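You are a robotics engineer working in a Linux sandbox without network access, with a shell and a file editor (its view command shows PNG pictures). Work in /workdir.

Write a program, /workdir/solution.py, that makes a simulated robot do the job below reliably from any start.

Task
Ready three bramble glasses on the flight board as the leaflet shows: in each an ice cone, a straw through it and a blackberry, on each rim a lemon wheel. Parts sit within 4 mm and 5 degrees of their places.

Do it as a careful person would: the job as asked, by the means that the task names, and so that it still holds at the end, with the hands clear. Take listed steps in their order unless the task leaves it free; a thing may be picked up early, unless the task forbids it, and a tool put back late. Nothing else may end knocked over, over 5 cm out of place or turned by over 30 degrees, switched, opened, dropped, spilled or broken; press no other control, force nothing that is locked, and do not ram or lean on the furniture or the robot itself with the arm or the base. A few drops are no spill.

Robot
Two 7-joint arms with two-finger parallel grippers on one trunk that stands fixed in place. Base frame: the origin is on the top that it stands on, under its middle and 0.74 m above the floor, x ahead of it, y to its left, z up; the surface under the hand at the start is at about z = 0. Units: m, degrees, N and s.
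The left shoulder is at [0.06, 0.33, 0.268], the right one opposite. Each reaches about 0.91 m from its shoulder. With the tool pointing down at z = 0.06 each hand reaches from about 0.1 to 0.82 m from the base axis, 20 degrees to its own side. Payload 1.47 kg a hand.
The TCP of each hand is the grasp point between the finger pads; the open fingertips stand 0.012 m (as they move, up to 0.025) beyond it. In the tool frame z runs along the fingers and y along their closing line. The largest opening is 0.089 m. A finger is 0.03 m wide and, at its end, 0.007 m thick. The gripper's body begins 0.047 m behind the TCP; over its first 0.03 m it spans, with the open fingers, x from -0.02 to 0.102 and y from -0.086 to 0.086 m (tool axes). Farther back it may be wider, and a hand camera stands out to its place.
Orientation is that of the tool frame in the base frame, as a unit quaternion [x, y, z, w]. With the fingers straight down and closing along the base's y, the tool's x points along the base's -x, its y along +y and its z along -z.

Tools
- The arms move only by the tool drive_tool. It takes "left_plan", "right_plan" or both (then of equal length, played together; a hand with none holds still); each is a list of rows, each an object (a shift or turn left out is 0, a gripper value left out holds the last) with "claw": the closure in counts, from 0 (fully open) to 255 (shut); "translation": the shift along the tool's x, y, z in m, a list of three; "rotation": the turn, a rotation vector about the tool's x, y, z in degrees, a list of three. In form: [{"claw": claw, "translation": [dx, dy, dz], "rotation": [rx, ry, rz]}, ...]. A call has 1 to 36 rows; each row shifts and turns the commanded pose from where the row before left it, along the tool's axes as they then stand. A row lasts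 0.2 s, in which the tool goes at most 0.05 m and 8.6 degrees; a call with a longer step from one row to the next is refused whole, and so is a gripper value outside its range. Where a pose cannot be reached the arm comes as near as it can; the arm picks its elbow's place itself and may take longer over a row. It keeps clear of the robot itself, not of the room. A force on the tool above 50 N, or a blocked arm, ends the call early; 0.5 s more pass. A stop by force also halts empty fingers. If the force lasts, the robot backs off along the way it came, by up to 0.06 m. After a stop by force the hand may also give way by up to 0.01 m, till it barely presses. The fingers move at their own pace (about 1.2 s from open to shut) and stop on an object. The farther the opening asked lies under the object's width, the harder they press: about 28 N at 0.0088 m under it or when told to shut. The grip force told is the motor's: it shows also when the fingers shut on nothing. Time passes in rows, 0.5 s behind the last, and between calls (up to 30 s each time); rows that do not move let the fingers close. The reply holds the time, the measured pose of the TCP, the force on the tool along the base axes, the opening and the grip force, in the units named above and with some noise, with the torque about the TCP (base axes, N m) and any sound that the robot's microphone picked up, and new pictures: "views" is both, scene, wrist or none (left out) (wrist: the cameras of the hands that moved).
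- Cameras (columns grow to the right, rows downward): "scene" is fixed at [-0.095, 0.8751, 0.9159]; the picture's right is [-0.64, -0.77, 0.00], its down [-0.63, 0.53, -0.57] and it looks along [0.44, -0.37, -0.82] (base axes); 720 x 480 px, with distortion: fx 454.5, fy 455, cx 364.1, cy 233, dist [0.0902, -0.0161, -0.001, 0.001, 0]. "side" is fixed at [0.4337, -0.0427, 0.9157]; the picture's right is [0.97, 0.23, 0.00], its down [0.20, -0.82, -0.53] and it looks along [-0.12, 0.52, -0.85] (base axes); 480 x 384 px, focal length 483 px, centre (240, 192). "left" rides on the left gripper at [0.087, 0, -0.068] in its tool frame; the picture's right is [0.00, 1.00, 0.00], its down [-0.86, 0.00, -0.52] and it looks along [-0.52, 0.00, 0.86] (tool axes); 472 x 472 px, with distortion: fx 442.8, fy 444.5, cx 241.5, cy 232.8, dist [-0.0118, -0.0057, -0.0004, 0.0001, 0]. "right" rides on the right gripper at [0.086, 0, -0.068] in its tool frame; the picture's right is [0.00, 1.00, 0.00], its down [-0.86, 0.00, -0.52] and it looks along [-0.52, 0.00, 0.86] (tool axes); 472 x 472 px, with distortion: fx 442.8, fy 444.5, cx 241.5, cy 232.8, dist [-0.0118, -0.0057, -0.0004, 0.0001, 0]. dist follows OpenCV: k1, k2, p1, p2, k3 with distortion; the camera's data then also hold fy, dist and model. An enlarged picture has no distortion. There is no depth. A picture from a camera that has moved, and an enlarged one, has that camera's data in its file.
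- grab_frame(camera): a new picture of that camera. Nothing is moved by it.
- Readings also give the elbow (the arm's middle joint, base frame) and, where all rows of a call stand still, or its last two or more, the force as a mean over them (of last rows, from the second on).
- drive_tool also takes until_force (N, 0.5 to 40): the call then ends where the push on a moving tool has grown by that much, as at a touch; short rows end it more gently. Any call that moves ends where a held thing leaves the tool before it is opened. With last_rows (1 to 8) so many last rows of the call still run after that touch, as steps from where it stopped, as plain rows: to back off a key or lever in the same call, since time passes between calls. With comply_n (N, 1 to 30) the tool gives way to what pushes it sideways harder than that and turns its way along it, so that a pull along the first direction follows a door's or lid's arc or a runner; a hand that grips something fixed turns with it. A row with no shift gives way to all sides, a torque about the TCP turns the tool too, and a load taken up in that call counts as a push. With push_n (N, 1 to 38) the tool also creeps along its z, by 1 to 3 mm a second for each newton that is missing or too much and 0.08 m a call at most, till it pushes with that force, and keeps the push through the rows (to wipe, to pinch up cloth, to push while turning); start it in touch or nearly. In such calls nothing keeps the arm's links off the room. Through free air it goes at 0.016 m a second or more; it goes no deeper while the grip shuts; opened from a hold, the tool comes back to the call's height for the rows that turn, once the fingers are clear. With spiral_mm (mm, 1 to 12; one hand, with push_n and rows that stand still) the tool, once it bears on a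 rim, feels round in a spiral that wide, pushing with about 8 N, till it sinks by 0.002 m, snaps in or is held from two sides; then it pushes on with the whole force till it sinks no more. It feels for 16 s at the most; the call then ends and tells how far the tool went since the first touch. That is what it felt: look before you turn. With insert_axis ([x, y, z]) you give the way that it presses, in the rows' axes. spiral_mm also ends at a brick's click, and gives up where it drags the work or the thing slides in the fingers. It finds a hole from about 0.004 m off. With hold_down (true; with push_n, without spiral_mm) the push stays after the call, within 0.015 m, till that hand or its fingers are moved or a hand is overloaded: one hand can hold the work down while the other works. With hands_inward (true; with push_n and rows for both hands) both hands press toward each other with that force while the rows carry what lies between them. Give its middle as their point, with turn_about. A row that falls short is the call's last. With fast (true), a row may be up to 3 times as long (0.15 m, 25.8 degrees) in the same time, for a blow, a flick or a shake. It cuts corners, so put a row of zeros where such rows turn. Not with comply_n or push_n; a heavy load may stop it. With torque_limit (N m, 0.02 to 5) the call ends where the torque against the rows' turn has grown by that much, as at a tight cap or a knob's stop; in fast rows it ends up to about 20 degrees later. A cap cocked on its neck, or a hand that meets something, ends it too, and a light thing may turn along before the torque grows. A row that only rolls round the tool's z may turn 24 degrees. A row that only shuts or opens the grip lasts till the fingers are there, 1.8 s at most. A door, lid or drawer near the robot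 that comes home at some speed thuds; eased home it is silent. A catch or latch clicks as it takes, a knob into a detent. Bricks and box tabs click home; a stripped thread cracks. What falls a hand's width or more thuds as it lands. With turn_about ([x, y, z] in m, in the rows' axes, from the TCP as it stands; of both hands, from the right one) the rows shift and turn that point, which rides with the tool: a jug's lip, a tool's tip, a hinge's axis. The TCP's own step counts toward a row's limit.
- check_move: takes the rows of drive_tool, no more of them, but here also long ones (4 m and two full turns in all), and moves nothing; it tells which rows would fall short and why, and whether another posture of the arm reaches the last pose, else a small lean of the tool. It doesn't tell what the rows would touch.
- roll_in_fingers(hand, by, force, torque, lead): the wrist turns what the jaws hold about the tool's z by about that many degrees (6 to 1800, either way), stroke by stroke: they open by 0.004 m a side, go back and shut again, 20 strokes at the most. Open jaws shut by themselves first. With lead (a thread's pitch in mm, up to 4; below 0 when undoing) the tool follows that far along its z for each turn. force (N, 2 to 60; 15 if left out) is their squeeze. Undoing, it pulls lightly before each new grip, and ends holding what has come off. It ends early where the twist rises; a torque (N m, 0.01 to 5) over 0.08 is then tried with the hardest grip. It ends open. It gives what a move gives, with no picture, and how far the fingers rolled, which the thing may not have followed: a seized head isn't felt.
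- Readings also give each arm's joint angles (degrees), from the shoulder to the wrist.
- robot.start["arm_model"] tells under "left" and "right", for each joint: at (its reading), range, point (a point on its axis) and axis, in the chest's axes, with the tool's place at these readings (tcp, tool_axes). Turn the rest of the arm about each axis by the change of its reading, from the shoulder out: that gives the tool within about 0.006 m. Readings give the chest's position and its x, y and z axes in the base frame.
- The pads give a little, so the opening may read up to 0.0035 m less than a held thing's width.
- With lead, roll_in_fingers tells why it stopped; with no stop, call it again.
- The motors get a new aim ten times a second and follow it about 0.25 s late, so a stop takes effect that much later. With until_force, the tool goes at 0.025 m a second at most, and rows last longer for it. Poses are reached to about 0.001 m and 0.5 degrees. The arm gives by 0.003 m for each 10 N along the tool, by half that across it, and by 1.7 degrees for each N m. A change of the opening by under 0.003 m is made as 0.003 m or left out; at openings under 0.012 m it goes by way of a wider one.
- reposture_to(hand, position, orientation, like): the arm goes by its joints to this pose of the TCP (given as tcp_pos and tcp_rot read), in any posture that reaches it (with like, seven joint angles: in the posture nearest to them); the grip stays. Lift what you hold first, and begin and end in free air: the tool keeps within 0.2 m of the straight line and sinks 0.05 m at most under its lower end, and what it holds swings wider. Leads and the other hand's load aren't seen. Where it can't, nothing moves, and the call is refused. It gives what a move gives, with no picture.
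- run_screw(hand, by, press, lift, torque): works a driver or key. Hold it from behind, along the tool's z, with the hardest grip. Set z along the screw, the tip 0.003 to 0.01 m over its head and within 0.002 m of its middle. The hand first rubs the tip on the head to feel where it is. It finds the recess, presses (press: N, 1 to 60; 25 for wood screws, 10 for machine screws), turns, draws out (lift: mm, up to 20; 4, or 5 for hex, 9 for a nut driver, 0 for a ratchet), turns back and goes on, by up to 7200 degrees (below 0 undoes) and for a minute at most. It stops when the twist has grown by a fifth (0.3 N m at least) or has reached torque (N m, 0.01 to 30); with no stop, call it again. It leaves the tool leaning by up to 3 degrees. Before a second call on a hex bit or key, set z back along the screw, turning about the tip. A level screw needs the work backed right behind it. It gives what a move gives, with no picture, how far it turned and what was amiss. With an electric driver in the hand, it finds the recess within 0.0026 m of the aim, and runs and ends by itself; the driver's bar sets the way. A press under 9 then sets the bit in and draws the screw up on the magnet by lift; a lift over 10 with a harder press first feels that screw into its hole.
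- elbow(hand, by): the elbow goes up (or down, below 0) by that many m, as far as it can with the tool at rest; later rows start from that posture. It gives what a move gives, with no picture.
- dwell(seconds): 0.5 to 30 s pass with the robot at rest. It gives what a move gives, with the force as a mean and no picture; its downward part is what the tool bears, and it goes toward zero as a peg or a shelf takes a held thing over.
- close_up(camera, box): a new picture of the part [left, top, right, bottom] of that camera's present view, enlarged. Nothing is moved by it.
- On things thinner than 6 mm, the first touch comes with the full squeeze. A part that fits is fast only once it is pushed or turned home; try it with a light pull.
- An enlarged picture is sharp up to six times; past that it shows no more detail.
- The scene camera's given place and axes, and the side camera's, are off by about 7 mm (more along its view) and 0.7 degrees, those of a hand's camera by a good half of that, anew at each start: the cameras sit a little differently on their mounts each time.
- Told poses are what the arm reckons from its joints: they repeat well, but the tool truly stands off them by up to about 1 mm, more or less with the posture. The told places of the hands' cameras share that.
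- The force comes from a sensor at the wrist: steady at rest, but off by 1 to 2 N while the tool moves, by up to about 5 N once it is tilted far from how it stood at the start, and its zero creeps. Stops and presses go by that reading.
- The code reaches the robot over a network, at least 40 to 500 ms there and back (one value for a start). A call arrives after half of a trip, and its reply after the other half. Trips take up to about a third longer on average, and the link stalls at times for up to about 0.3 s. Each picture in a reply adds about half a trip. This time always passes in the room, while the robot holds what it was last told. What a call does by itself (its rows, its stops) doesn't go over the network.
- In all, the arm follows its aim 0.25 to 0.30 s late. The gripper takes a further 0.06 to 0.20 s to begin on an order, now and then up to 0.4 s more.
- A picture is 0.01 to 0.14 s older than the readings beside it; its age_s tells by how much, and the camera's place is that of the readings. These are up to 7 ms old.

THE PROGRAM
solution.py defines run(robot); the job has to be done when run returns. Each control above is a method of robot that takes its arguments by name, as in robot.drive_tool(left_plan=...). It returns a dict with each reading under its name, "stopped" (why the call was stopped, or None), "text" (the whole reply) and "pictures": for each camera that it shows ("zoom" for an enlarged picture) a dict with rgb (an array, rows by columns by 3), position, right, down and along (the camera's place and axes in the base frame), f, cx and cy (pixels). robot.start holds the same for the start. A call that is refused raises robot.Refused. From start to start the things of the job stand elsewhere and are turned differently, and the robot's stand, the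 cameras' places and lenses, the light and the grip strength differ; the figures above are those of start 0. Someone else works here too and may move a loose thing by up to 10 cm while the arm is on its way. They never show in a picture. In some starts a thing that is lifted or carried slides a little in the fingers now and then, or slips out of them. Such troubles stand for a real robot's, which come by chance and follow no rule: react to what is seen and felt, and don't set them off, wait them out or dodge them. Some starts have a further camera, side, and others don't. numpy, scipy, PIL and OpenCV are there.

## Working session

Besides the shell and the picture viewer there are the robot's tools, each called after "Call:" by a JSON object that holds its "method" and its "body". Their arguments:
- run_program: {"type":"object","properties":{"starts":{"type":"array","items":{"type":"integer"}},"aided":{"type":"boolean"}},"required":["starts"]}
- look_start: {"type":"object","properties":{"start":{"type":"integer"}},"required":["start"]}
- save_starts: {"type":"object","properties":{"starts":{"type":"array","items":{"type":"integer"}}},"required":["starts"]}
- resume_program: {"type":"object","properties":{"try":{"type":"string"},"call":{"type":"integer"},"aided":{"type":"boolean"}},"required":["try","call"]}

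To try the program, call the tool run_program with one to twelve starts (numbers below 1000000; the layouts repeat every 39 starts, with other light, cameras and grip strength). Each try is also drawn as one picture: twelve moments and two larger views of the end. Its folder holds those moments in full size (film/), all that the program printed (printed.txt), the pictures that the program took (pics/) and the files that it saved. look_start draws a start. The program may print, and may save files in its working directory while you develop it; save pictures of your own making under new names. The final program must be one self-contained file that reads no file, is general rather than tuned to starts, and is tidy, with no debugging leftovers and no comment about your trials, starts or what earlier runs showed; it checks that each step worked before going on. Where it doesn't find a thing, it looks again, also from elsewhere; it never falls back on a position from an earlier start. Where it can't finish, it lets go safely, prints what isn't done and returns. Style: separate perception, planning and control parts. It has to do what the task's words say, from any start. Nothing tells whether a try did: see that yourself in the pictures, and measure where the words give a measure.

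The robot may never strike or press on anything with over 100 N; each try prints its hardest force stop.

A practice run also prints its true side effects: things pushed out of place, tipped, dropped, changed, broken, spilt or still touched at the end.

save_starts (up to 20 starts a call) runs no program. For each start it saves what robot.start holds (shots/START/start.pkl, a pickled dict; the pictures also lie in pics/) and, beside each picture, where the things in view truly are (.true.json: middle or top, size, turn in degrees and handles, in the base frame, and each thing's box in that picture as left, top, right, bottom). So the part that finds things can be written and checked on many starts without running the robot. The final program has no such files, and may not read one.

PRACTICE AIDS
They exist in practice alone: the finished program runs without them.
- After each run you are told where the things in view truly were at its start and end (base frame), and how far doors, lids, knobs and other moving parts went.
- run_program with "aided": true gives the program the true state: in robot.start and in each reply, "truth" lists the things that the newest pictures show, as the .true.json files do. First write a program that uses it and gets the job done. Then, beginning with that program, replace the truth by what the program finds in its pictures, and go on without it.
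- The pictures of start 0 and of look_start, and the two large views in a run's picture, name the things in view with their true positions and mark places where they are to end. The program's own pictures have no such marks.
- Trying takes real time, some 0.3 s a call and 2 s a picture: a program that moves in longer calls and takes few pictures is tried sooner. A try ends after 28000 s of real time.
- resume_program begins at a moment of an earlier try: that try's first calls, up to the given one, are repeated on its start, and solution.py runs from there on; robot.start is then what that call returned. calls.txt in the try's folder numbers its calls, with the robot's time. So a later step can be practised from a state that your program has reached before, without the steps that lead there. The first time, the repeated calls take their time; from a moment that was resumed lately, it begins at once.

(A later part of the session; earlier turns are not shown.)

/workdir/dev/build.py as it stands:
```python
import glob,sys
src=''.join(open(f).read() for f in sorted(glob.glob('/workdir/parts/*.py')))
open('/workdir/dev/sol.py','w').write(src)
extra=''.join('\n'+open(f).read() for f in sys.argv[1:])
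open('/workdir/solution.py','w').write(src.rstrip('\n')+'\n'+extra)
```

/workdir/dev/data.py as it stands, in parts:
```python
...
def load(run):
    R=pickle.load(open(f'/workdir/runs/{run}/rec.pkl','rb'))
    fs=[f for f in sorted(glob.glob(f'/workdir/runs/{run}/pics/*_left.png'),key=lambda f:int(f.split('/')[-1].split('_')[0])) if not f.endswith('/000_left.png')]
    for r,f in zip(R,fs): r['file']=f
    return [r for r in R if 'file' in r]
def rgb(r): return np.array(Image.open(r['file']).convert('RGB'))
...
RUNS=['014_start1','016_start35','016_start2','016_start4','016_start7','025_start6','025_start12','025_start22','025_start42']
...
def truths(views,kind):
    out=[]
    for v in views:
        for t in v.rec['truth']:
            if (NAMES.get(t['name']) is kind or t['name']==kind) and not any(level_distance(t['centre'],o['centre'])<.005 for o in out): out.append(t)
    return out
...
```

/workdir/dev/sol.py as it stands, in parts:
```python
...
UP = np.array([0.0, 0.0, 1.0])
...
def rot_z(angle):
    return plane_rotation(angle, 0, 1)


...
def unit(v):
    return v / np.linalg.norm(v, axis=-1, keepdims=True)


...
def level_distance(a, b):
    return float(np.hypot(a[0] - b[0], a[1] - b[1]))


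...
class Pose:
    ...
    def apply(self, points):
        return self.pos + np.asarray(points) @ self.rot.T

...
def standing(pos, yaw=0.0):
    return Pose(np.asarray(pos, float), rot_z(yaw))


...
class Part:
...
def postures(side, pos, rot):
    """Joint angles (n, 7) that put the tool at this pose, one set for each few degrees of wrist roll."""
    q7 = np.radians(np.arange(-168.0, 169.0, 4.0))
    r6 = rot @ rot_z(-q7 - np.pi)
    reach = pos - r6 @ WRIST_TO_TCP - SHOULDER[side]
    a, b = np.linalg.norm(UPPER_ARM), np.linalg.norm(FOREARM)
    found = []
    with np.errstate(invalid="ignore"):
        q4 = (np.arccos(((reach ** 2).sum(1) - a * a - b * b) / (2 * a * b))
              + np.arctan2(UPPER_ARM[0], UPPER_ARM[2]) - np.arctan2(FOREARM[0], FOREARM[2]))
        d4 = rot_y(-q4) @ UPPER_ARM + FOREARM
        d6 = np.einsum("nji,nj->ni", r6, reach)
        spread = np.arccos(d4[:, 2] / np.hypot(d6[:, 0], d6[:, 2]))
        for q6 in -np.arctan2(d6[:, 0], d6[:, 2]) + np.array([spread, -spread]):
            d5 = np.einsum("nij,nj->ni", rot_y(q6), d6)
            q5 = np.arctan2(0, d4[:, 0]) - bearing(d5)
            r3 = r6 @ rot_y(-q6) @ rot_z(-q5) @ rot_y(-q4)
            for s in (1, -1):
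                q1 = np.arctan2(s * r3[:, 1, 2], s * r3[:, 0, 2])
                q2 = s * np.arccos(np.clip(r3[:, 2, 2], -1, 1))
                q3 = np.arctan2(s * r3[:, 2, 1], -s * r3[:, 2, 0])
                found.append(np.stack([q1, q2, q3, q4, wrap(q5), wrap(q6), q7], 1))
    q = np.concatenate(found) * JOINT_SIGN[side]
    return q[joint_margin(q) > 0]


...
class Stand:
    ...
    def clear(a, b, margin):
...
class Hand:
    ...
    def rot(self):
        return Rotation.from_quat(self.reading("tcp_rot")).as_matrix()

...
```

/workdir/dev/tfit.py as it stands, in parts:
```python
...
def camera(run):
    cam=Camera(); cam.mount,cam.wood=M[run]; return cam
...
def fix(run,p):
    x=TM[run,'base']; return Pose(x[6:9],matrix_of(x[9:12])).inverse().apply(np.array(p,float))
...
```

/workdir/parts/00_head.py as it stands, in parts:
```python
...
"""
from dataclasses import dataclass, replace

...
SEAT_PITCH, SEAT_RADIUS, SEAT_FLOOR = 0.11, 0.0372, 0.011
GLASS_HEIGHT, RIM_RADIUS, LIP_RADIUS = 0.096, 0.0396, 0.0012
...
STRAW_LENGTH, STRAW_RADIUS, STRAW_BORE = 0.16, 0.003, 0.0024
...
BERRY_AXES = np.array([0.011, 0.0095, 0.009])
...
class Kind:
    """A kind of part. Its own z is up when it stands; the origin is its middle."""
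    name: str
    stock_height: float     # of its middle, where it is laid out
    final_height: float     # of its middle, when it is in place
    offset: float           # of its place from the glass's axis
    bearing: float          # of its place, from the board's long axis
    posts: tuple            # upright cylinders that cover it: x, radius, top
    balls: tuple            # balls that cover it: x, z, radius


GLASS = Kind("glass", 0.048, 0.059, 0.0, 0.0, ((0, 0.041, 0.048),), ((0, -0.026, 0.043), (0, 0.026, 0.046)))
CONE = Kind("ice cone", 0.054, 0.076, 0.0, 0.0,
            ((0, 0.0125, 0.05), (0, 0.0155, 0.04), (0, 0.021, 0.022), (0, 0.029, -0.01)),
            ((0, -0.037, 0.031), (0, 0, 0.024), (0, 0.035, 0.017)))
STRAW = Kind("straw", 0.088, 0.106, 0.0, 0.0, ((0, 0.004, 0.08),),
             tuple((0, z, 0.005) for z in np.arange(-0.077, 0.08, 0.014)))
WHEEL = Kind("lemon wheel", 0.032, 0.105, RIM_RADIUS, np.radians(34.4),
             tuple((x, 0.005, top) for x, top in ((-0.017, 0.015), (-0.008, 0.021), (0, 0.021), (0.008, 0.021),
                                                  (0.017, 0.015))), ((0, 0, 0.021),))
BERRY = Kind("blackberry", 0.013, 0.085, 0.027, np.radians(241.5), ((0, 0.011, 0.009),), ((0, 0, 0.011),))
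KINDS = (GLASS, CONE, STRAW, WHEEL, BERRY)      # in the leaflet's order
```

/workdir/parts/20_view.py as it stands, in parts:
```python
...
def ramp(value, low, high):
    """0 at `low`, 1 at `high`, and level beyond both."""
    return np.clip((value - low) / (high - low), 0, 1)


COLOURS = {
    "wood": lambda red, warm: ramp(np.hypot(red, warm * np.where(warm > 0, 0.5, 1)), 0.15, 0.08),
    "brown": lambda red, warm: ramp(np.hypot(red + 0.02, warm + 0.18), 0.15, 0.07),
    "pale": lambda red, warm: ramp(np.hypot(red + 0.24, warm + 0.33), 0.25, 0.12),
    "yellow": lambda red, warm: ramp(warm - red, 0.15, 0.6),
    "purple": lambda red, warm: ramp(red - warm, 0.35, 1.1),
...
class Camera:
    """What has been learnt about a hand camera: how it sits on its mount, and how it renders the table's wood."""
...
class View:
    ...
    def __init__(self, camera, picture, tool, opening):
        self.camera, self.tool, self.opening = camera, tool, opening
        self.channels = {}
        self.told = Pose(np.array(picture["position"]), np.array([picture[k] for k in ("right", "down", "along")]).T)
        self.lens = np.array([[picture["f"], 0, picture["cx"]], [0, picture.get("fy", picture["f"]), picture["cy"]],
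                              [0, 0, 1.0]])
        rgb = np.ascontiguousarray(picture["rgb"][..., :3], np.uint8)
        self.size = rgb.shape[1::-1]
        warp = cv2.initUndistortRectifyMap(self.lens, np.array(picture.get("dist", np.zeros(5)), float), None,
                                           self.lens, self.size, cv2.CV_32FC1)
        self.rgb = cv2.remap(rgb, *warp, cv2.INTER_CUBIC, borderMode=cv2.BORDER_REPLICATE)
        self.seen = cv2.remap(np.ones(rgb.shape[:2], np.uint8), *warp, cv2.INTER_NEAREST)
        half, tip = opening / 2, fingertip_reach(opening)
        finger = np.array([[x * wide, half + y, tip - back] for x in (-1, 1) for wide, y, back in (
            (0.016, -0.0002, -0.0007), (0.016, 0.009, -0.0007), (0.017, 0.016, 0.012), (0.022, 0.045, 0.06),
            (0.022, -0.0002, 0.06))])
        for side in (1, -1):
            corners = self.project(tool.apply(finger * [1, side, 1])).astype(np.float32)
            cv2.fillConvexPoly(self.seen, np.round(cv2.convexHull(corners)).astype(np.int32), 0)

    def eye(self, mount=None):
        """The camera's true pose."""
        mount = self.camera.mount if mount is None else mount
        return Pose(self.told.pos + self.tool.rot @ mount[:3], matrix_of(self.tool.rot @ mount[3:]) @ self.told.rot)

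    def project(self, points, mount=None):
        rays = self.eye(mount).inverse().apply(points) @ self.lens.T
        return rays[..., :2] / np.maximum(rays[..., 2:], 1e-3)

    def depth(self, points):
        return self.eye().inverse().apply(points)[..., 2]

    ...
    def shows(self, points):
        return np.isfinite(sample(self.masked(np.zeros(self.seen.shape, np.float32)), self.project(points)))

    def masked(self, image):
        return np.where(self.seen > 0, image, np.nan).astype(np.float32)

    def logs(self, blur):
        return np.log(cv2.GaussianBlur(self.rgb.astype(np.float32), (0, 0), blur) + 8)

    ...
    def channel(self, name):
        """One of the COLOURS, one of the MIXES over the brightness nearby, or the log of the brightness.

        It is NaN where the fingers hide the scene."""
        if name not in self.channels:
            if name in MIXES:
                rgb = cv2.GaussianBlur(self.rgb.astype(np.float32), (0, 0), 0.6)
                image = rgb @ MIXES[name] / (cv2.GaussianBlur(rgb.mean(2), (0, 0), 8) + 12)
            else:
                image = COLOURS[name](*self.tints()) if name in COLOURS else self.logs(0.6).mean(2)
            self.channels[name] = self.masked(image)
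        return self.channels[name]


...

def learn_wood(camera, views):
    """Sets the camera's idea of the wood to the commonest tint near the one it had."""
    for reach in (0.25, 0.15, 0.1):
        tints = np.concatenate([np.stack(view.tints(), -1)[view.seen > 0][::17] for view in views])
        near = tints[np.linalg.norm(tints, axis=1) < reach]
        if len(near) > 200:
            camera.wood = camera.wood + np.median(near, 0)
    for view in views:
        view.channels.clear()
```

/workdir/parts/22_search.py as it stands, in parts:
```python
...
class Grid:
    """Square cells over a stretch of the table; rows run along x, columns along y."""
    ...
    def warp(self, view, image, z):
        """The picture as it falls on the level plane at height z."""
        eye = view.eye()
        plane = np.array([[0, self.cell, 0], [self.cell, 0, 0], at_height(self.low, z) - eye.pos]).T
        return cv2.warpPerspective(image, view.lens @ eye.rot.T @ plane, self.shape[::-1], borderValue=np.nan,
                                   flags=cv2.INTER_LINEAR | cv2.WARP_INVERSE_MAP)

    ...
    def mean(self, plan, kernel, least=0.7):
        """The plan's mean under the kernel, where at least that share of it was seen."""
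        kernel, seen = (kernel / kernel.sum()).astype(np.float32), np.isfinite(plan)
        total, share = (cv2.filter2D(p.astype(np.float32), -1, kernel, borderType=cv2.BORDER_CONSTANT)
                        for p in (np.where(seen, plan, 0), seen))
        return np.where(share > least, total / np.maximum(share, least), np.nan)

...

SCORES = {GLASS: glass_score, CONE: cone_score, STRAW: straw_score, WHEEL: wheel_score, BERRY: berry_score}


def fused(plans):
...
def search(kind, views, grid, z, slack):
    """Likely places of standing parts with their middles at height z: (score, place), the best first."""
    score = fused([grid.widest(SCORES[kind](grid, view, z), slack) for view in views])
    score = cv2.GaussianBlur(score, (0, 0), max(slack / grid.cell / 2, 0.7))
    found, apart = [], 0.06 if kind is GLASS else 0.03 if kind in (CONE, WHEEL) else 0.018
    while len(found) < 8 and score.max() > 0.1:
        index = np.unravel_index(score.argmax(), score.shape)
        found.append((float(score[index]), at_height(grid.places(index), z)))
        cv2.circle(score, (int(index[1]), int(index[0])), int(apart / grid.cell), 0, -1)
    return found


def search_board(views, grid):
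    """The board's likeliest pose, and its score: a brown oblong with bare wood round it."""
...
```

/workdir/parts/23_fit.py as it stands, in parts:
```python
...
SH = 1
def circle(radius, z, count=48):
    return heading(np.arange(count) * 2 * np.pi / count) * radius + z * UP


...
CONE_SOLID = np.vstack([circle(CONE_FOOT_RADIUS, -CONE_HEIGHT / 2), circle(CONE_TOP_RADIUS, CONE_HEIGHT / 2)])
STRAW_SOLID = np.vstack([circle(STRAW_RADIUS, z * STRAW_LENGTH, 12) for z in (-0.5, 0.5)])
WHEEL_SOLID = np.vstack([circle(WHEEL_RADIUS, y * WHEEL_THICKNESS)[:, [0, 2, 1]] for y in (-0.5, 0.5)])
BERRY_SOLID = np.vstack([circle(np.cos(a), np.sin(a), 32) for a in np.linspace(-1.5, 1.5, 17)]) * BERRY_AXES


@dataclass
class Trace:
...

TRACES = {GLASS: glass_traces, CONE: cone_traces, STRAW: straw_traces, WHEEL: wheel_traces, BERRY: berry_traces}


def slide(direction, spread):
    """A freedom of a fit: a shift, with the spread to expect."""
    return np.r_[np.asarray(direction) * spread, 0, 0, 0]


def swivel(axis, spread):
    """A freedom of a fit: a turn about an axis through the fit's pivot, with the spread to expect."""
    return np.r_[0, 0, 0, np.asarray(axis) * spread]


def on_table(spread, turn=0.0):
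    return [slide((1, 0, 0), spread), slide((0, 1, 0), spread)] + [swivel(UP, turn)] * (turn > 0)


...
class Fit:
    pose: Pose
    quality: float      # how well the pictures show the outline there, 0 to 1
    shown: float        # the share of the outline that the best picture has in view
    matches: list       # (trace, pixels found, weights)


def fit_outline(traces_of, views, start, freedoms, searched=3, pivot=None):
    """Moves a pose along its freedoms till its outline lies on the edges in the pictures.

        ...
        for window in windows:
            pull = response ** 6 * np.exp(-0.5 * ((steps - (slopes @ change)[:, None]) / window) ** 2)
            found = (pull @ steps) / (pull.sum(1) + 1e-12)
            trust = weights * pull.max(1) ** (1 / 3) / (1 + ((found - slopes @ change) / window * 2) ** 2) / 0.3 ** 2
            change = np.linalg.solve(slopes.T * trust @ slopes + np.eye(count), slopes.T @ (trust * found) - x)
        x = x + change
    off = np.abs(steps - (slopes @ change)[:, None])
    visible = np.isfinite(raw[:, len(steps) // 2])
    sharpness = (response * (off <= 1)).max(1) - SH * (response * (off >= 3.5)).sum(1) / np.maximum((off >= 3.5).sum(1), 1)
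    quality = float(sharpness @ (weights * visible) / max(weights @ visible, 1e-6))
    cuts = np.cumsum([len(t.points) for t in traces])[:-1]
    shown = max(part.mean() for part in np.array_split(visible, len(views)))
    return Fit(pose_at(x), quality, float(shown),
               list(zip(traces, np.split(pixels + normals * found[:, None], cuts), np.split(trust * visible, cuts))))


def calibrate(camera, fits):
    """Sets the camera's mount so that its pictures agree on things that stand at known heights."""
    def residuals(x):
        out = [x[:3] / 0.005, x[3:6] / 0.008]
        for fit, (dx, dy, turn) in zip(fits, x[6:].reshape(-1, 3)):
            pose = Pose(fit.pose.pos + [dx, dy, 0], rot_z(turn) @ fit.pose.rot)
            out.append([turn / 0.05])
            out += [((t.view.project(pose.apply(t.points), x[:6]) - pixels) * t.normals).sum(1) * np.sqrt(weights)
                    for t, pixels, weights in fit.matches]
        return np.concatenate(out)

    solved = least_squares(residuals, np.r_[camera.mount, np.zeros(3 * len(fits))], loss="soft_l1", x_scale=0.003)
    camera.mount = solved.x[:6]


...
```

```bash
cd /workdir && python3 - <<'E'
s=open('parts/23_fit.py').read()
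s=s.replace("SH = 1\n\n\n","").replace('''    sharpness = (response * (off <= 1)).max(1) - SH * (response * (off >= 3.5)).sum(1) / np.maximum((off >= 3.5).sum(1), 1)
''','''    sharpness = (response * (off <= 1)).max(1) - np.average(response, 1, (off >= 3.5) + 1e-9)
''')
s=s.replace('''BERRY_SOLID = np.vstack([circle(np.cos(a), np.sin(a), 32) for a in np.linspace(-1.5, 1.5, 17)]) * BERRY_AXES
''','''BERRY_SOLID = np.vstack([circle(np.cos(a), np.sin(a), 32) for a in np.linspace(-1.5, 1.5, 17)]) * BERRY_AXES
GLASS_SOLID = np.vstack([circle(SEAT_RADIUS, -GLASS_HEIGHT / 2), circle(RIM_RADIUS + LIP_RADIUS, GLASS_HEIGHT / 2)])
SOLIDS = {GLASS: GLASS_SOLID, CONE: CONE_SOLID, STRAW: STRAW_SOLID, WHEEL: WHEEL_SOLID, BERRY: BERRY_SOLID}
''')
s=s[:s.index('def calibrate')]
s=s.replace('''    matches: list       # (trace, pixels found, weights)
''','''    matches: list       # (trace, pixels found, weights)

    def confirms(self, kind):
        return self.quality > LEAST_QUALITY[kind] and self.shown > 0.2
''')
s=s.replace('''WHEEL: wheel_traces, BERRY: berry_traces}
''','''WHEEL: wheel_traces, BERRY: berry_traces}
LEAST_QUALITY = {BOARD: 0.2, GLASS: 0.28, CONE: 0.24, STRAW: 0.42, WHEEL: 0.36, BERRY: 0.35}
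''').replace("TRACES = {GLASS: glass_traces, CONE: cone_traces, STRAW: straw_traces, WHEEL: wheel_traces, BERRY: berry_traces}","TRACES = {BOARD: board_traces, GLASS: glass_traces, CONE: cone_traces, STRAW: straw_traces, WHEEL: wheel_traces,\n          BERRY: berry_traces}")
open('parts/23_fit.py','w').write(s)

s=open('parts/00_head.py').read()
s=s.replace('''    stock_height: float     # of its middle, where it is laid out
''','''    stock_height: float     # of its middle, where it is laid out
    pitch: float            # between neighbours in their holder
''')
s=s.replace('Kind("glass", 0.048, ','Kind("glass", 0.048, 0.14, ').replace('Kind("ice cone", 0.054, ','Kind("ice cone", 0.054, 0.09, ').replace('Kind("straw", 0.088, ','Kind("straw", 0.088, 0.045, ').replace('Kind("lemon wheel", 0.032, ','Kind("lemon wheel", 0.032, 0.045, ').replace('Kind("blackberry", 0.013, ','Kind("blackberry", 0.013, 0.046, ')
s=s.replace('GLASS = Kind(','BOARD = Kind("flight board", 0.009, 0.0, 0.009, 0.0, 0.0, (), ())\nGLASS = Kind(')
s=s.replace("from dataclasses import dataclass, replace","import copy\nfrom dataclasses import dataclass, field, replace")
open('parts/00_head.py','w').write(s)

s=open('parts/20_view.py').read()
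s=s.replace('''        for side in (1, -1):
            corners = self.project(tool.apply(finger * [1, side, 1])).astype(np.float32)
            cv2.fillConvexPoly(self.seen, np.round(cv2.convexHull(corners)).astype(np.int32), 0)
''','''        for side in (1, -1):
            self.blank(tool.apply(finger * [1, side, 1]))

    def blank(self, solid):
        hull = cv2.convexHull(self.project(solid).astype(np.float32))
        cv2.fillConvexPoly(self.seen, np.round(hull).astype(np.int32), 0)

    def without(self, solid):
        """The same view, less what this convex solid hides."""
        other = copy.copy(self)
        other.seen, other.channels = self.seen.copy(), {}
        other.blank(solid)
        other.seen = cv2.erode(other.seen, np.ones((3, 3), np.uint8))
        return other
''')
s=s.replace('''            else:
                image = COLOURS[name](*self.tints()) if name in COLOURS else self.logs(0.6).mean(2)
''','''            elif name in COLOURS:
                red, warm = self.tints()
                if name == "wood":      # overexposed wood has lost red
                    red = np.where(self.rgb[..., 0] > 250, np.maximum(red, 0), red)
                image = COLOURS[name](red, warm)
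            else:
                image = self.logs(0.6).mean(2)
''')
s=s[:s.index('def learn_wood')]
open('parts/20_view.py','w').write(s)
E
cat > parts/21_room.py <<'E'
E
cat > parts/24_find.py <<'E'
# ======================================================================================
# Perception: the camera's errors, the room and the parts
# ======================================================================================

def learn_wood(camera, views):
    """Sets the camera's idea of the wood to the commonest tint on the table before the robot."""
    grid = Grid((0.1, -0.3), (0.48, 0.48), 0.005)
    for reach in (0.3, 0.15, 0.1):
        tints = np.concatenate([np.stack([grid.warp(view, view.masked(tint), 0).ravel() for tint in view.tints()], 1)
                                for view in views])
        near = tints[np.linalg.norm(tints, axis=1) < reach]
        if len(near) > 200:
            camera.wood = camera.wood + np.median(near, 0)
    for view in views:
        view.channels.clear()


def calibrate(camera, views, landmarks):
    """Sets the camera's mount so that its pictures agree on parts that stand at known heights; corrects those too."""
    def moved(part, change):
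        return Pose(part.pos + [*change[:2], 0], rot_z(change[2]) @ part.pose.rot)

    def residuals(x):
        out = [x[:3] / 0.005, x[3:6] / 0.008, x[6:] / 0.05]
        for part, found, change in zip(landmarks, matches, x[6:].reshape(-1, 3)):
            pose = moved(part, change)
            out += [((trace.view.project(pose.apply(trace.points), x[:6]) - pixels) * trace.normals).sum(1) * np.sqrt(trust)
                    for trace, pixels, trust in found]
        return np.concatenate(out)

    for spread in (0.006, 0.003, 0.002):
        fits = [[fit_standing(part, [view], spread) for view in views] for part in landmarks]
        matches = [[match for fit in row if fit.confirms(part.kind) and fit.shown > 0.5 for match in fit.matches]
                   for part, row in zip(landmarks, fits)]
        solved = least_squares(residuals, np.r_[camera.mount, np.zeros(3 * len(landmarks))], loss="soft_l1", x_scale=0.003)
        camera.mount = solved.x[:6]
        for part, change in zip(landmarks, solved.x[6:].reshape(-1, 3)):
            part.pose = moved(part, change)


class Room:
    """The free space over the table, as far as it was seen: between the side wall, the easels and the back wall."""
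    EASEL_SLOPE, EASEL_TOP, CLUTTER_TOP, HOLDER_TOP = 0.57, 0.3, 0.19, 0.03
    PLAN = Grid((0.1, -1.0), (0.85, 1.3), 0.005)
    XS, YS = (low + 0.005 * np.arange(count) for low, count in zip(PLAN.low, PLAN.shape))

    def __init__(self):
        self.wall_y = 0.48
        self.back_x = 0.66
        self.free_x = np.full(len(self.YS), 0.47)   # for each y, how far ahead the table is free
        self.clutter_y = 2.0                        # to the right of this, unknown things may stand

    def measure(self, views):
        """Widens the free space to where the bare wood ends; small things that stand on the wood do not end it."""
        plans = np.array([self.PLAN.warp(view, view.channel("wood"), 0) for view in views])
        bare = ndimage.binary_opening(np.nan_to_num(plans).max(0) > 0.5, np.ones((3, 3)))
        self.wall_y = self.YS[bare[self.XS < 0.45].mean(0) > 0.3].max(initial=self.wall_y)
        self.back_x = self.XS[bare.sum(1) > 10].max(initial=self.back_x + 0.02) - 0.02
        ahead = self.XS > 0.4
        blocked = cv2.morphologyEx(np.uint8(~bare), cv2.MORPH_OPEN, np.ones((25, 25), np.uint8))[ahead]
        seen = np.isfinite(plans).any(0)[ahead]
        ends = blocked.argmax(0)
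        known = blocked.any(0) & seen[ends, np.arange(len(ends))]
        self.free_x = np.where(known, self.XS[ahead][ends], np.maximum(self.XS[ahead][ends], self.free_x))

    def admits(self, point):
        """Whether a part could stand here."""
        return point[0] < np.interp(point[1], self.YS, self.free_x) and point[1] < self.wall_y

    def gap(self, centres, radii):
        """The least gap (n) between balls (n, k, 3) and the room. Only thin parts may come down to the table."""
        x, y, z = centres[..., 0], centres[..., 1], centres[..., 2]
        column = np.clip(np.round((y - self.YS[0]) / self.PLAN.cell).astype(int), 0, len(self.YS) - 1)
        free_x = ndimage.minimum_filter1d(self.free_x, 13)[column]
        easel = np.maximum((free_x + self.EASEL_SLOPE * z - x) / np.hypot(1, self.EASEL_SLOPE), z - self.EASEL_TOP)
        clutter = np.maximum(y - self.clutter_y, z - self.CLUTTER_TOP)
        floor = z - np.where(radii >= 0.02, self.HOLDER_TOP, -0.03)
        gap = np.min([self.wall_y - y, self.back_x - x, easel, clutter, floor], 0)
        return (gap - radii).min(-1)


def find_standing(kind, views, grid, room, heights):
    """The standing parts of one kind that the views show on the grid, the likeliest first.

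    Stock is laid out in rows, so a part with a neighbour at the holder's pitch is likelier than one without."""
    found = []
    for z in heights:
        for score, place in search(kind, views, grid, z, 0.002):
            showing = [view for view in views if view.shows(place + SOLIDS[kind][:, 2].max() * UP)]
            yaws = np.arange(0, np.pi, 0.4) if kind in (WHEEL, BERRY) else [0.0]
            fit = max((fit_standing(Part(kind, standing(place, yaw)), showing, 0.003) for yaw in yaws),
                      key=lambda fit: fit.quality)
            if room.admits(place) and fit.quality > 0.6 * LEAST_QUALITY[kind]:
                found.append((np.sqrt(score) * fit.quality ** 2, Part(kind, fit.pose)))

    def merit(entry):
        in_row = any(abs(level_distance(entry[1].pos, other.pos) - kind.pitch) < 0.003 and worth > entry[0] / 3
                     for worth, other in found)
        return entry[0] * (1 + 2 * in_row)

    parts = []
    for _, part in sorted(found, key=merit, reverse=True):
        if all(level_distance(part.pos, other.pos) > APART[kind] for other in parts):
            parts.append(part)
    return parts


E
python3 - <<'E'
s=open('/workdir/parts/22_search.py').read()
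s=s.replace("    found, apart = [], 0.06 if kind is GLASS else 0.03 if kind in (CONE, WHEEL) else 0.018\n","    found = []\n").replace("int(apart / grid.cell)","int(APART[kind] / grid.cell)")
s=s.replace("WHEEL: wheel_score, BERRY: berry_score}\n","WHEEL: wheel_score, BERRY: berry_score}\nAPART = {GLASS: 0.06, CONE: 0.04, STRAW: 0.02, WHEEL: 0.025, BERRY: 0.017}     # two parts of a kind are, at least\n")
s=s.replace("len(found) < 8","len(found) < 10")
open('/workdir/parts/22_search.py','w').write(s)
E
grep -n "def fit_standing" parts/*.py; rm parts/21_room.py; cat >> parts/23_fit.py <<'E'
def fit_standing(part, views, spread):
    """Fits a part that stands where it is believed to, give or take about 2.5 times `spread`."""
    turn = {BOARD: 3 * spread, WHEEL: 0.1, BERRY: 0.2}.get(part.kind, 0)
    return fit_outline(TRACES[part.kind], views, part.pose, on_table(spread, turn))


def fit_freely(part, views, spread):
    """Fits a part that may also stand too high or lean."""
    turns = [swivel(axis, 0.03) for axis in np.eye(3)[:3 if part.kind in (WHEEL, BERRY) else 2]]
    return fit_outline(TRACES[part.kind], views, part.pose, [slide(axis, spread) for axis in np.eye(3)] + turns)


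def grip_axes(view):
    """The level direction in the plane of the pads, and the closing line."""
    return unit(np.cross(view.tool.rot[:, 1], UP)), view.tool.rot[:, 1]


def fit_gripped(part, view):
    """Fits a part that the fingers have closed on, while it still rests where it stood."""
    along, across = grip_axes(view)
    if part.kind is STRAW:
        freedoms = [swivel(across, 0.02), swivel(along, 0.006), slide(across, 0.0005)]
        return fit_outline(straw_traces, [view], part.pose, freedoms, pivot=part.pose.apply(-STRAW_LENGTH / 2 * UP))
    return fit_outline(TRACES[part.kind], [view], part.pose, [slide(along, 0.001), slide(across, 0.001)])


def fit_held(part, view):
    """Fits a carried part: it may have slid down, and a straw may have swung between the pads."""
    along, across = grip_axes(view)
    freedoms = [slide(UP, 0.003), slide(across, 0.0007)]
    if part.kind is STRAW:
        freedoms = [swivel(across, 0.025), slide(UP, 0.0025), swivel(along, 0.006), slide(across, 0.0005)]
    return fit_outline(TRACES[part.kind], [view], part.pose, freedoms, pivot=view.tool.apply(0.015 * UP))


E
python3 dev/build.py; cat > dev/tsurvey.py <<'E'
import sys,time; sys.path.insert(0,'dev')
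from tfit import *
def test(run):
    cam=Camera(); R=load(run); V=[view(r,cam) for r in R if r['tag'] in('survey','wall')]; t0=time.time()
    learn_wood(cam,V[:1]); room=Room(); room.measure(V[:1]); w0=room.wall_y; learn_wood(cam,V); room.measure(V)
    grid=Grid((-.05,-.55),(.68,1.08)); s,b=search_board(V,Grid((-.05,-.55),(.68,1.08),.004))
    L=[Part(BOARD,b)]+[Part(GLASS,standing(p)) for s,p in search(GLASS,V,grid,.048,.005)[:3] if s>.3]
    calibrate(cam,V+[view(r,cam) for r in R if r['tag']=='calib'],L); d=cam.mount-TM[run,'base'][:6]; out=[]
    for kind in KINDS:
        T=[fix(run,t['centre']) for t in truths(V,kind)]
        out.append(' '.join((lambda d:'%.0f'%d if d<15 else 'X')(min(level_distance(p.pos,t) for t in T)*1000) for p in find_standing(kind,V,grid,room,[kind.stock_height])[:5]).ljust(10))
    cy=np.mean([t['centre'][1] for t in truths(V,CONE)])
    return '%-8s'%run[4:]+'|'.join(out)+' wall %.2f %.2f back %.2f '%(w0-cy,room.wall_y-cy,room.back_x)+str(np.r_[d[:3]*1000,np.degrees(d[3:])].round(1))+' %.0fs'%(time.time()-t0)+'\n      '+' '.join('%d'%(100*np.interp(cy+y,room.YS,room.free_x)) for y in np.arange(-.4,.8,.05))
if __name__=='__main__':
    from multiprocessing import Pool
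    with Pool(2) as p: print('\n'.join(p.map(test,sys.argv[1:] or RUNS)))
E
OMP_NUM_THREADS=1 python3 dev/tsurvey.py
```

```text
start1  1 1 1     |0 1 0 X   |1 0 0 X X |0 0 1 X   |1 1 0 X    wall 0.70 0.71 back 0.67 [-1.4 -0.7 -0.9 -0.1  0.2  0. ] 14s
      49 50 50 67 67 67 67 67 50 50 50 50 50 50 50 50 50 68 70 70 70 70 69 40 40
start35 1 0 0 X X |1 1 1     |1 1 0 X   |1 0 1 X   |1 1 1 X X  wall 0.70 0.71 back 0.66 [-0.8 -0.1 -1.1  0.   0.2 -0.1] 14s
      50 50 50 68 68 68 68 68 68 68 49 49 49 49 49 49 49 49 49 67 67 67 67 40 40
start2  0 0 1     |1 0 0 X   |1 1 0 X   |1 1       |1 0 0 X X  wall 0.71 0.71 back 0.72 [-0.6 -0.2 -0.9 -0.   0.1  0. ] 13s
      47 55 55 74 74 71 68 68 68 63 54 54 54 54 54 54 54 54 67 67 67 67 67 40 40
start4  0 0 1     |1 1 0     |1 1 1 X   |0 0 0     |1 0 0 X    wall 0.65 0.71 back 0.67 [-0.1  0.2 -1.7  0.   0.1  0. ] 14s
      50 50 50 70 70 70 67 67 67 51 50 50 50 49 49 49 49 49 67 67 67 65 62 40 40
start7  0 1 0 X   |0 0 1     |0 0 0 X   |1 1 1 X   |1 1 1 X X  wall 0.58 0.72 back 0.67 [ 0.2  1.3 -1.5  0.1  0.1  0.2] 12s
      49 50 50 65 68 69 69 69 63 59 59 60 60 50 50 50 50 50 67 67 67 67 62 40 40
start6  1 1 1 X X |1 1 1     |1 1 1 X   |1 1 1 X   |1 1 1 X X  wall 0.73 0.73 back 0.68 [ 0.1 -0.2 -1.1  0.   0.1  0. ] 15s
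      49 49 49 68 68 68 68 65 49 49 49 49 49 49 49 49 50 70 70 70 68 65 62 40 40
start12 0 1 1 X   |1 1 0 X X |0 0 1 X X |1 1 0     |1 1 1 X X  wall 0.73 0.73 back 0.66 [-0.8 -0.2 -1.2 -0.1  0.2  0.1] 13s
      55 55 55 68 68 68 68 68 68 56 56 56 56 56 56 55 55 55 67 67 67 67 67 40 40
start22 1 1 1 X X |1 1 1     |1 1 1 X X |1 1 1 X X |1 0 1 X    wall 0.73 0.73 back 0.67 [-0.9 -0.4 -1.1 -0.   0.2  0. ] 15s
      50 50 50 66 69 69 69 69 69 49 49 49 49 49 49 49 49 49 67 67 67 67 67 40 40
start42 0 1 0 X   |0 0 0     |1 0 1 X X |1 0 0 X   |0 0 1 X X  wall 0.72 0.72 back 0.66 [-0.8  1.2 -1.1  0.2  0.1  0. ] 14s
      55 55 55 68 68 68 68 68 59 53 53 53 53 54 54 54 55 67 67 67 67 67 67 40 40
```

```bash
cd /workdir && python3 - <<'E'
s=open('parts/20_view.py').read()
s=s.replace('ramp(warm - red, 0.15, 0.6)','ramp(warm - 0.4 * red, 0.15, 0.55)')
open('parts/20_view.py','w').write(s)
s=open('parts/24_find.py').read()
s=s.replace('''        known = blocked.any(0) & seen[ends, np.arange(len(ends))]
        self.free_x = np.where(known, self.XS[ahead][ends], np.maximum(self.XS[ahead][ends], self.free_x))
''','''        known = seen[ends, np.arange(len(ends))] & blocked.any(0)
        self.free_x = np.where(known, self.XS[ahead][ends], np.maximum(self.XS[ahead][ends], self.free_x))
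        self.free_x[self.YS > self.wall_y - 0.02] = self.back_x
''')
open('parts/24_find.py','w').write(s)
E
python3 dev/build.py; cat > dev/t.py <<'E'
import sys; sys.path.insert(0,'dev')
from tfit import *
for run in RUNS:
    cam=camera(run); V=[view(r,cam) for r in load(run) if r['tag'] in('survey','wall')]; grid=Grid((-.05,-.55),(.68,1.08))
    T=[np.array(t['centre']) for t in truths(V,WHEEL)]
    print(run,' '.join('%d%s'%(s*100,(lambda d:'(%.0f)'%d if d<15 else 'X')(min(level_distance(p,t) for t in T)*1000)) for s,p in search(WHEEL,V,grid,.032,.002)))
E
python3 dev/t.py
```

```text
014_start1 76X 66X 49X 43X 41X 39(9) 37(13) 33(14) 22X 18(10)
016_start35 67X 66X 37X 36X 29X 27X 27(8) 26(5) 20X 17X
016_start2 59X 57X 52X 32X 26(5) 19X 17X 16(9) 10X
016_start4 75X 41X 34X 31(13) 28X 26X 25(4) 19(11) 17(8) 16X
016_start7 75X 66X 61X 46X 42(3) 42(6) 40(4) 39X 30X 28X
025_start6 73X 66X 46X 43(9) 40X 35(6) 34(8) 33X 22X 17X
025_start12 69X 57X 38X 36X 35(8) 26(11) 25(10) 18X 18X 18(14)
025_start22 66X 63X 43X 40X 34X 28X 27(6) 20X 19X 18(13)
025_start42 76X 61X 61X 54X 33X 28X 22(11) 20(4) 20X 20X
```

```bash
cd /workdir; ls; wc -l parts/*.py dev/*.py; cat parts/00_head.py parts/10_geometry.py
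```

```text
dev
parts
pics
runs
shots
solution.py
start0
    55 parts/00_head.py
   115 parts/10_geometry.py
   118 parts/20_view.py
   130 parts/22_search.py
   218 parts/23_fit.py
   108 parts/24_find.py
   340 parts/30_planning.py
   101 parts/35_handling.py
   122 parts/40_control.py
    32 dev/base.py
     5 dev/build.py
    23 dev/cam.py
    34 dev/carve.py
    39 dev/data.py
   102 dev/exp1.py
    81 dev/exp2.py
    25 dev/exp3.py
    27 dev/exp4.py
    15 dev/exp4h.py
    14 dev/exp5.py
    32 dev/feas.py
    35 dev/fit2.py
    24 dev/fitself.py
   169 dev/job_aided.py
    57 dev/kin.py
    16 dev/kin0.py
    28 dev/lay.py
    37 dev/meas.py
    14 dev/mont.py
    24 dev/ov.py
    48 dev/plantest.py
    21 dev/room.py
  1307 dev/sol.py
    11 dev/summ.py
     6 dev/t.py
    26 dev/tcal.py
    25 dev/tchain.py
    30 dev/tfit.py
    35 dev/theld.py
    17 dev/tsearch.py
     4 dev/tstock.py
    16 dev/tsurvey.py
    20 dev/ttrue.py
  3706 total
"""Readies three bramble glasses on the flight board, in the order that the leaflet shows.

Parts of this file: measures, geometry, perception, planning, control, and the job itself.
Lengths are in m, angles in rad unless a name says otherwise; places are in the base frame.
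"""
import copy
from dataclasses import dataclass, field, replace

import cv2
import numpy as np
from scipy import ndimage
from scipy.optimize import least_squares
from scipy.spatial.transform import Rotation

# ======================================================================================
# Measures of the parts, and their places according to the leaflet
# ======================================================================================

BOARD_LENGTH, BOARD_WIDTH, BOARD_TOP = 0.33, 0.11, 0.018
SEAT_PITCH, SEAT_RADIUS, SEAT_FLOOR = 0.11, 0.0372, 0.011
GLASS_HEIGHT, RIM_RADIUS, LIP_RADIUS = 0.096, 0.0396, 0.0012
CONE_HEIGHT, CONE_FOOT_RADIUS, CONE_TOP_RADIUS, FUNNEL_RADIUS = 0.1, 0.028, 0.0108, 0.0062
STRAW_LENGTH, STRAW_RADIUS, STRAW_BORE = 0.16, 0.003, 0.0024
WHEEL_RADIUS, WHEEL_THICKNESS, SLOT_END = 0.021, 0.007, 0.002
BERRY_AXES = np.array([0.011, 0.0095, 0.009])

RIM_HEIGHT = SEAT_FLOOR + GLASS_HEIGHT      # of a seated glass


@dataclass(frozen=True, eq=False)
class Kind:
    """A kind of part. Its own z is up when it stands; the origin is its middle."""
    name: str
    stock_height: float     # of its middle, where it is laid out
    pitch: float            # between neighbours in their holder
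    final_height: float     # of its middle, when it is in place
    offset: float           # of its place from the glass's axis
    bearing: float          # of its place, from the board's long axis
    posts: tuple            # upright cylinders that cover it: x, radius, top
    balls: tuple            # balls that cover it: x, z, radius


BOARD = Kind("flight board", 0.009, 0.0, 0.009, 0.0, 0.0, (), ())
GLASS = Kind("glass", 0.048, 0.14, 0.059, 0.0, 0.0, ((0, 0.041, 0.048),), ((0, -0.026, 0.043), (0, 0.026, 0.046)))
CONE = Kind("ice cone", 0.054, 0.09, 0.076, 0.0, 0.0,
            ((0, 0.0125, 0.05), (0, 0.0155, 0.04), (0, 0.021, 0.022), (0, 0.029, -0.01)),
            ((0, -0.037, 0.031), (0, 0, 0.024), (0, 0.035, 0.017)))
STRAW = Kind("straw", 0.088, 0.045, 0.106, 0.0, 0.0, ((0, 0.004, 0.08),),
             tuple((0, z, 0.005) for z in np.arange(-0.077, 0.08, 0.014)))
WHEEL = Kind("lemon wheel", 0.032, 0.045, 0.105, RIM_RADIUS, np.radians(34.4),
             tuple((x, 0.005, top) for x, top in ((-0.017, 0.015), (-0.008, 0.021), (0, 0.021), (0.008, 0.021),
                                                  (0.017, 0.015))), ((0, 0, 0.021),))
BERRY = Kind("blackberry", 0.013, 0.046, 0.085, 0.027, np.radians(241.5), ((0, 0.011, 0.009),), ((0, 0, 0.011),))
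KINDS = (GLASS, CONE, STRAW, WHEEL, BERRY)      # in the leaflet's order

# ======================================================================================
# Geometry
# ======================================================================================

UP = np.array([0.0, 0.0, 1.0])


def plane_rotation(angle, i, j):
    angle = np.asarray(angle, float)
    m = np.zeros(angle.shape + (3, 3))
    m[..., 3 - i - j, 3 - i - j] = 1
    m[..., i, i] = m[..., j, j] = np.cos(angle)
    m[..., j, i] = np.sin(angle)
    m[..., i, j] = -np.sin(angle)
    return m


def rot_y(angle):
    return plane_rotation(angle, 2, 0)


def rot_z(angle):
    return plane_rotation(angle, 0, 1)


def rotvec_of(matrix):
    return Rotation.from_matrix(matrix).as_rotvec()


def matrix_of(rotvec):
    return Rotation.from_rotvec(rotvec).as_matrix()


def wrap(angle, period=2 * np.pi):
    return (angle + period / 2) % period - period / 2


def unit(v):
    return v / np.linalg.norm(v, axis=-1, keepdims=True)


def heading(angle):
    """The level unit vector(s) at this bearing."""
    return np.stack([np.cos(angle), np.sin(angle), np.zeros_like(angle, float)], -1)


def bearing(v):
    return np.arctan2(v[..., 1], v[..., 0])


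def at_height(point, z):
    return np.array([point[0], point[1], z])


def level_distance(a, b):
    return float(np.hypot(a[0] - b[0], a[1] - b[1]))


def tool_axes(camera_bearing, lean=0.0):
    """Fingers down, the camera toward `camera_bearing`, the wrist leaning that way by `lean`."""
    return rot_z(camera_bearing) @ rot_y(lean) @ np.diag([1.0, -1.0, -1.0])


@dataclass(eq=False)
class Pose:
    pos: np.ndarray
    rot: np.ndarray

    def __matmul__(self, other):
        return Pose(self.pos + self.rot @ other.pos, self.rot @ other.rot)

    def inverse(self):
        return Pose(-self.pos @ self.rot, self.rot.T)

    def apply(self, points):
        return self.pos + np.asarray(points) @ self.rot.T

    def shifted(self, by):
        return Pose(self.pos + by, self.rot)

    @property
    def yaw(self):
        return float(bearing(self.rot[:, 0]))

    @property
    def tilt(self):
        return float(np.arccos(np.clip(self.rot[2, 2], -1, 1)))


def standing(pos, yaw=0.0):
    return Pose(np.asarray(pos, float), rot_z(yaw))


@dataclass(eq=False)
class Part:
    kind: Kind
    pose: Pose

    @property
    def pos(self):
        return self.pose.pos

    def balls(self):
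        shape = np.array(self.kind.balls)
        return np.c_[self.pose.apply(shape[:, [0, 0, 1]] * [1, 0, 1]), shape[:, 2]]

    def posts(self):
        if self.pose.tilt > 0.2:
            balls = self.balls()
            return np.c_[balls[:, :2], balls[:, 3], balls[:, 2] + balls[:, 3]]
        shape = np.array(self.kind.posts)
        tops = self.pose.apply(shape[:, [0, 0, 2]] * [1, 0, 1])
        return np.c_[tops[:, :2], shape[:, 1], tops[:, 2]]
```

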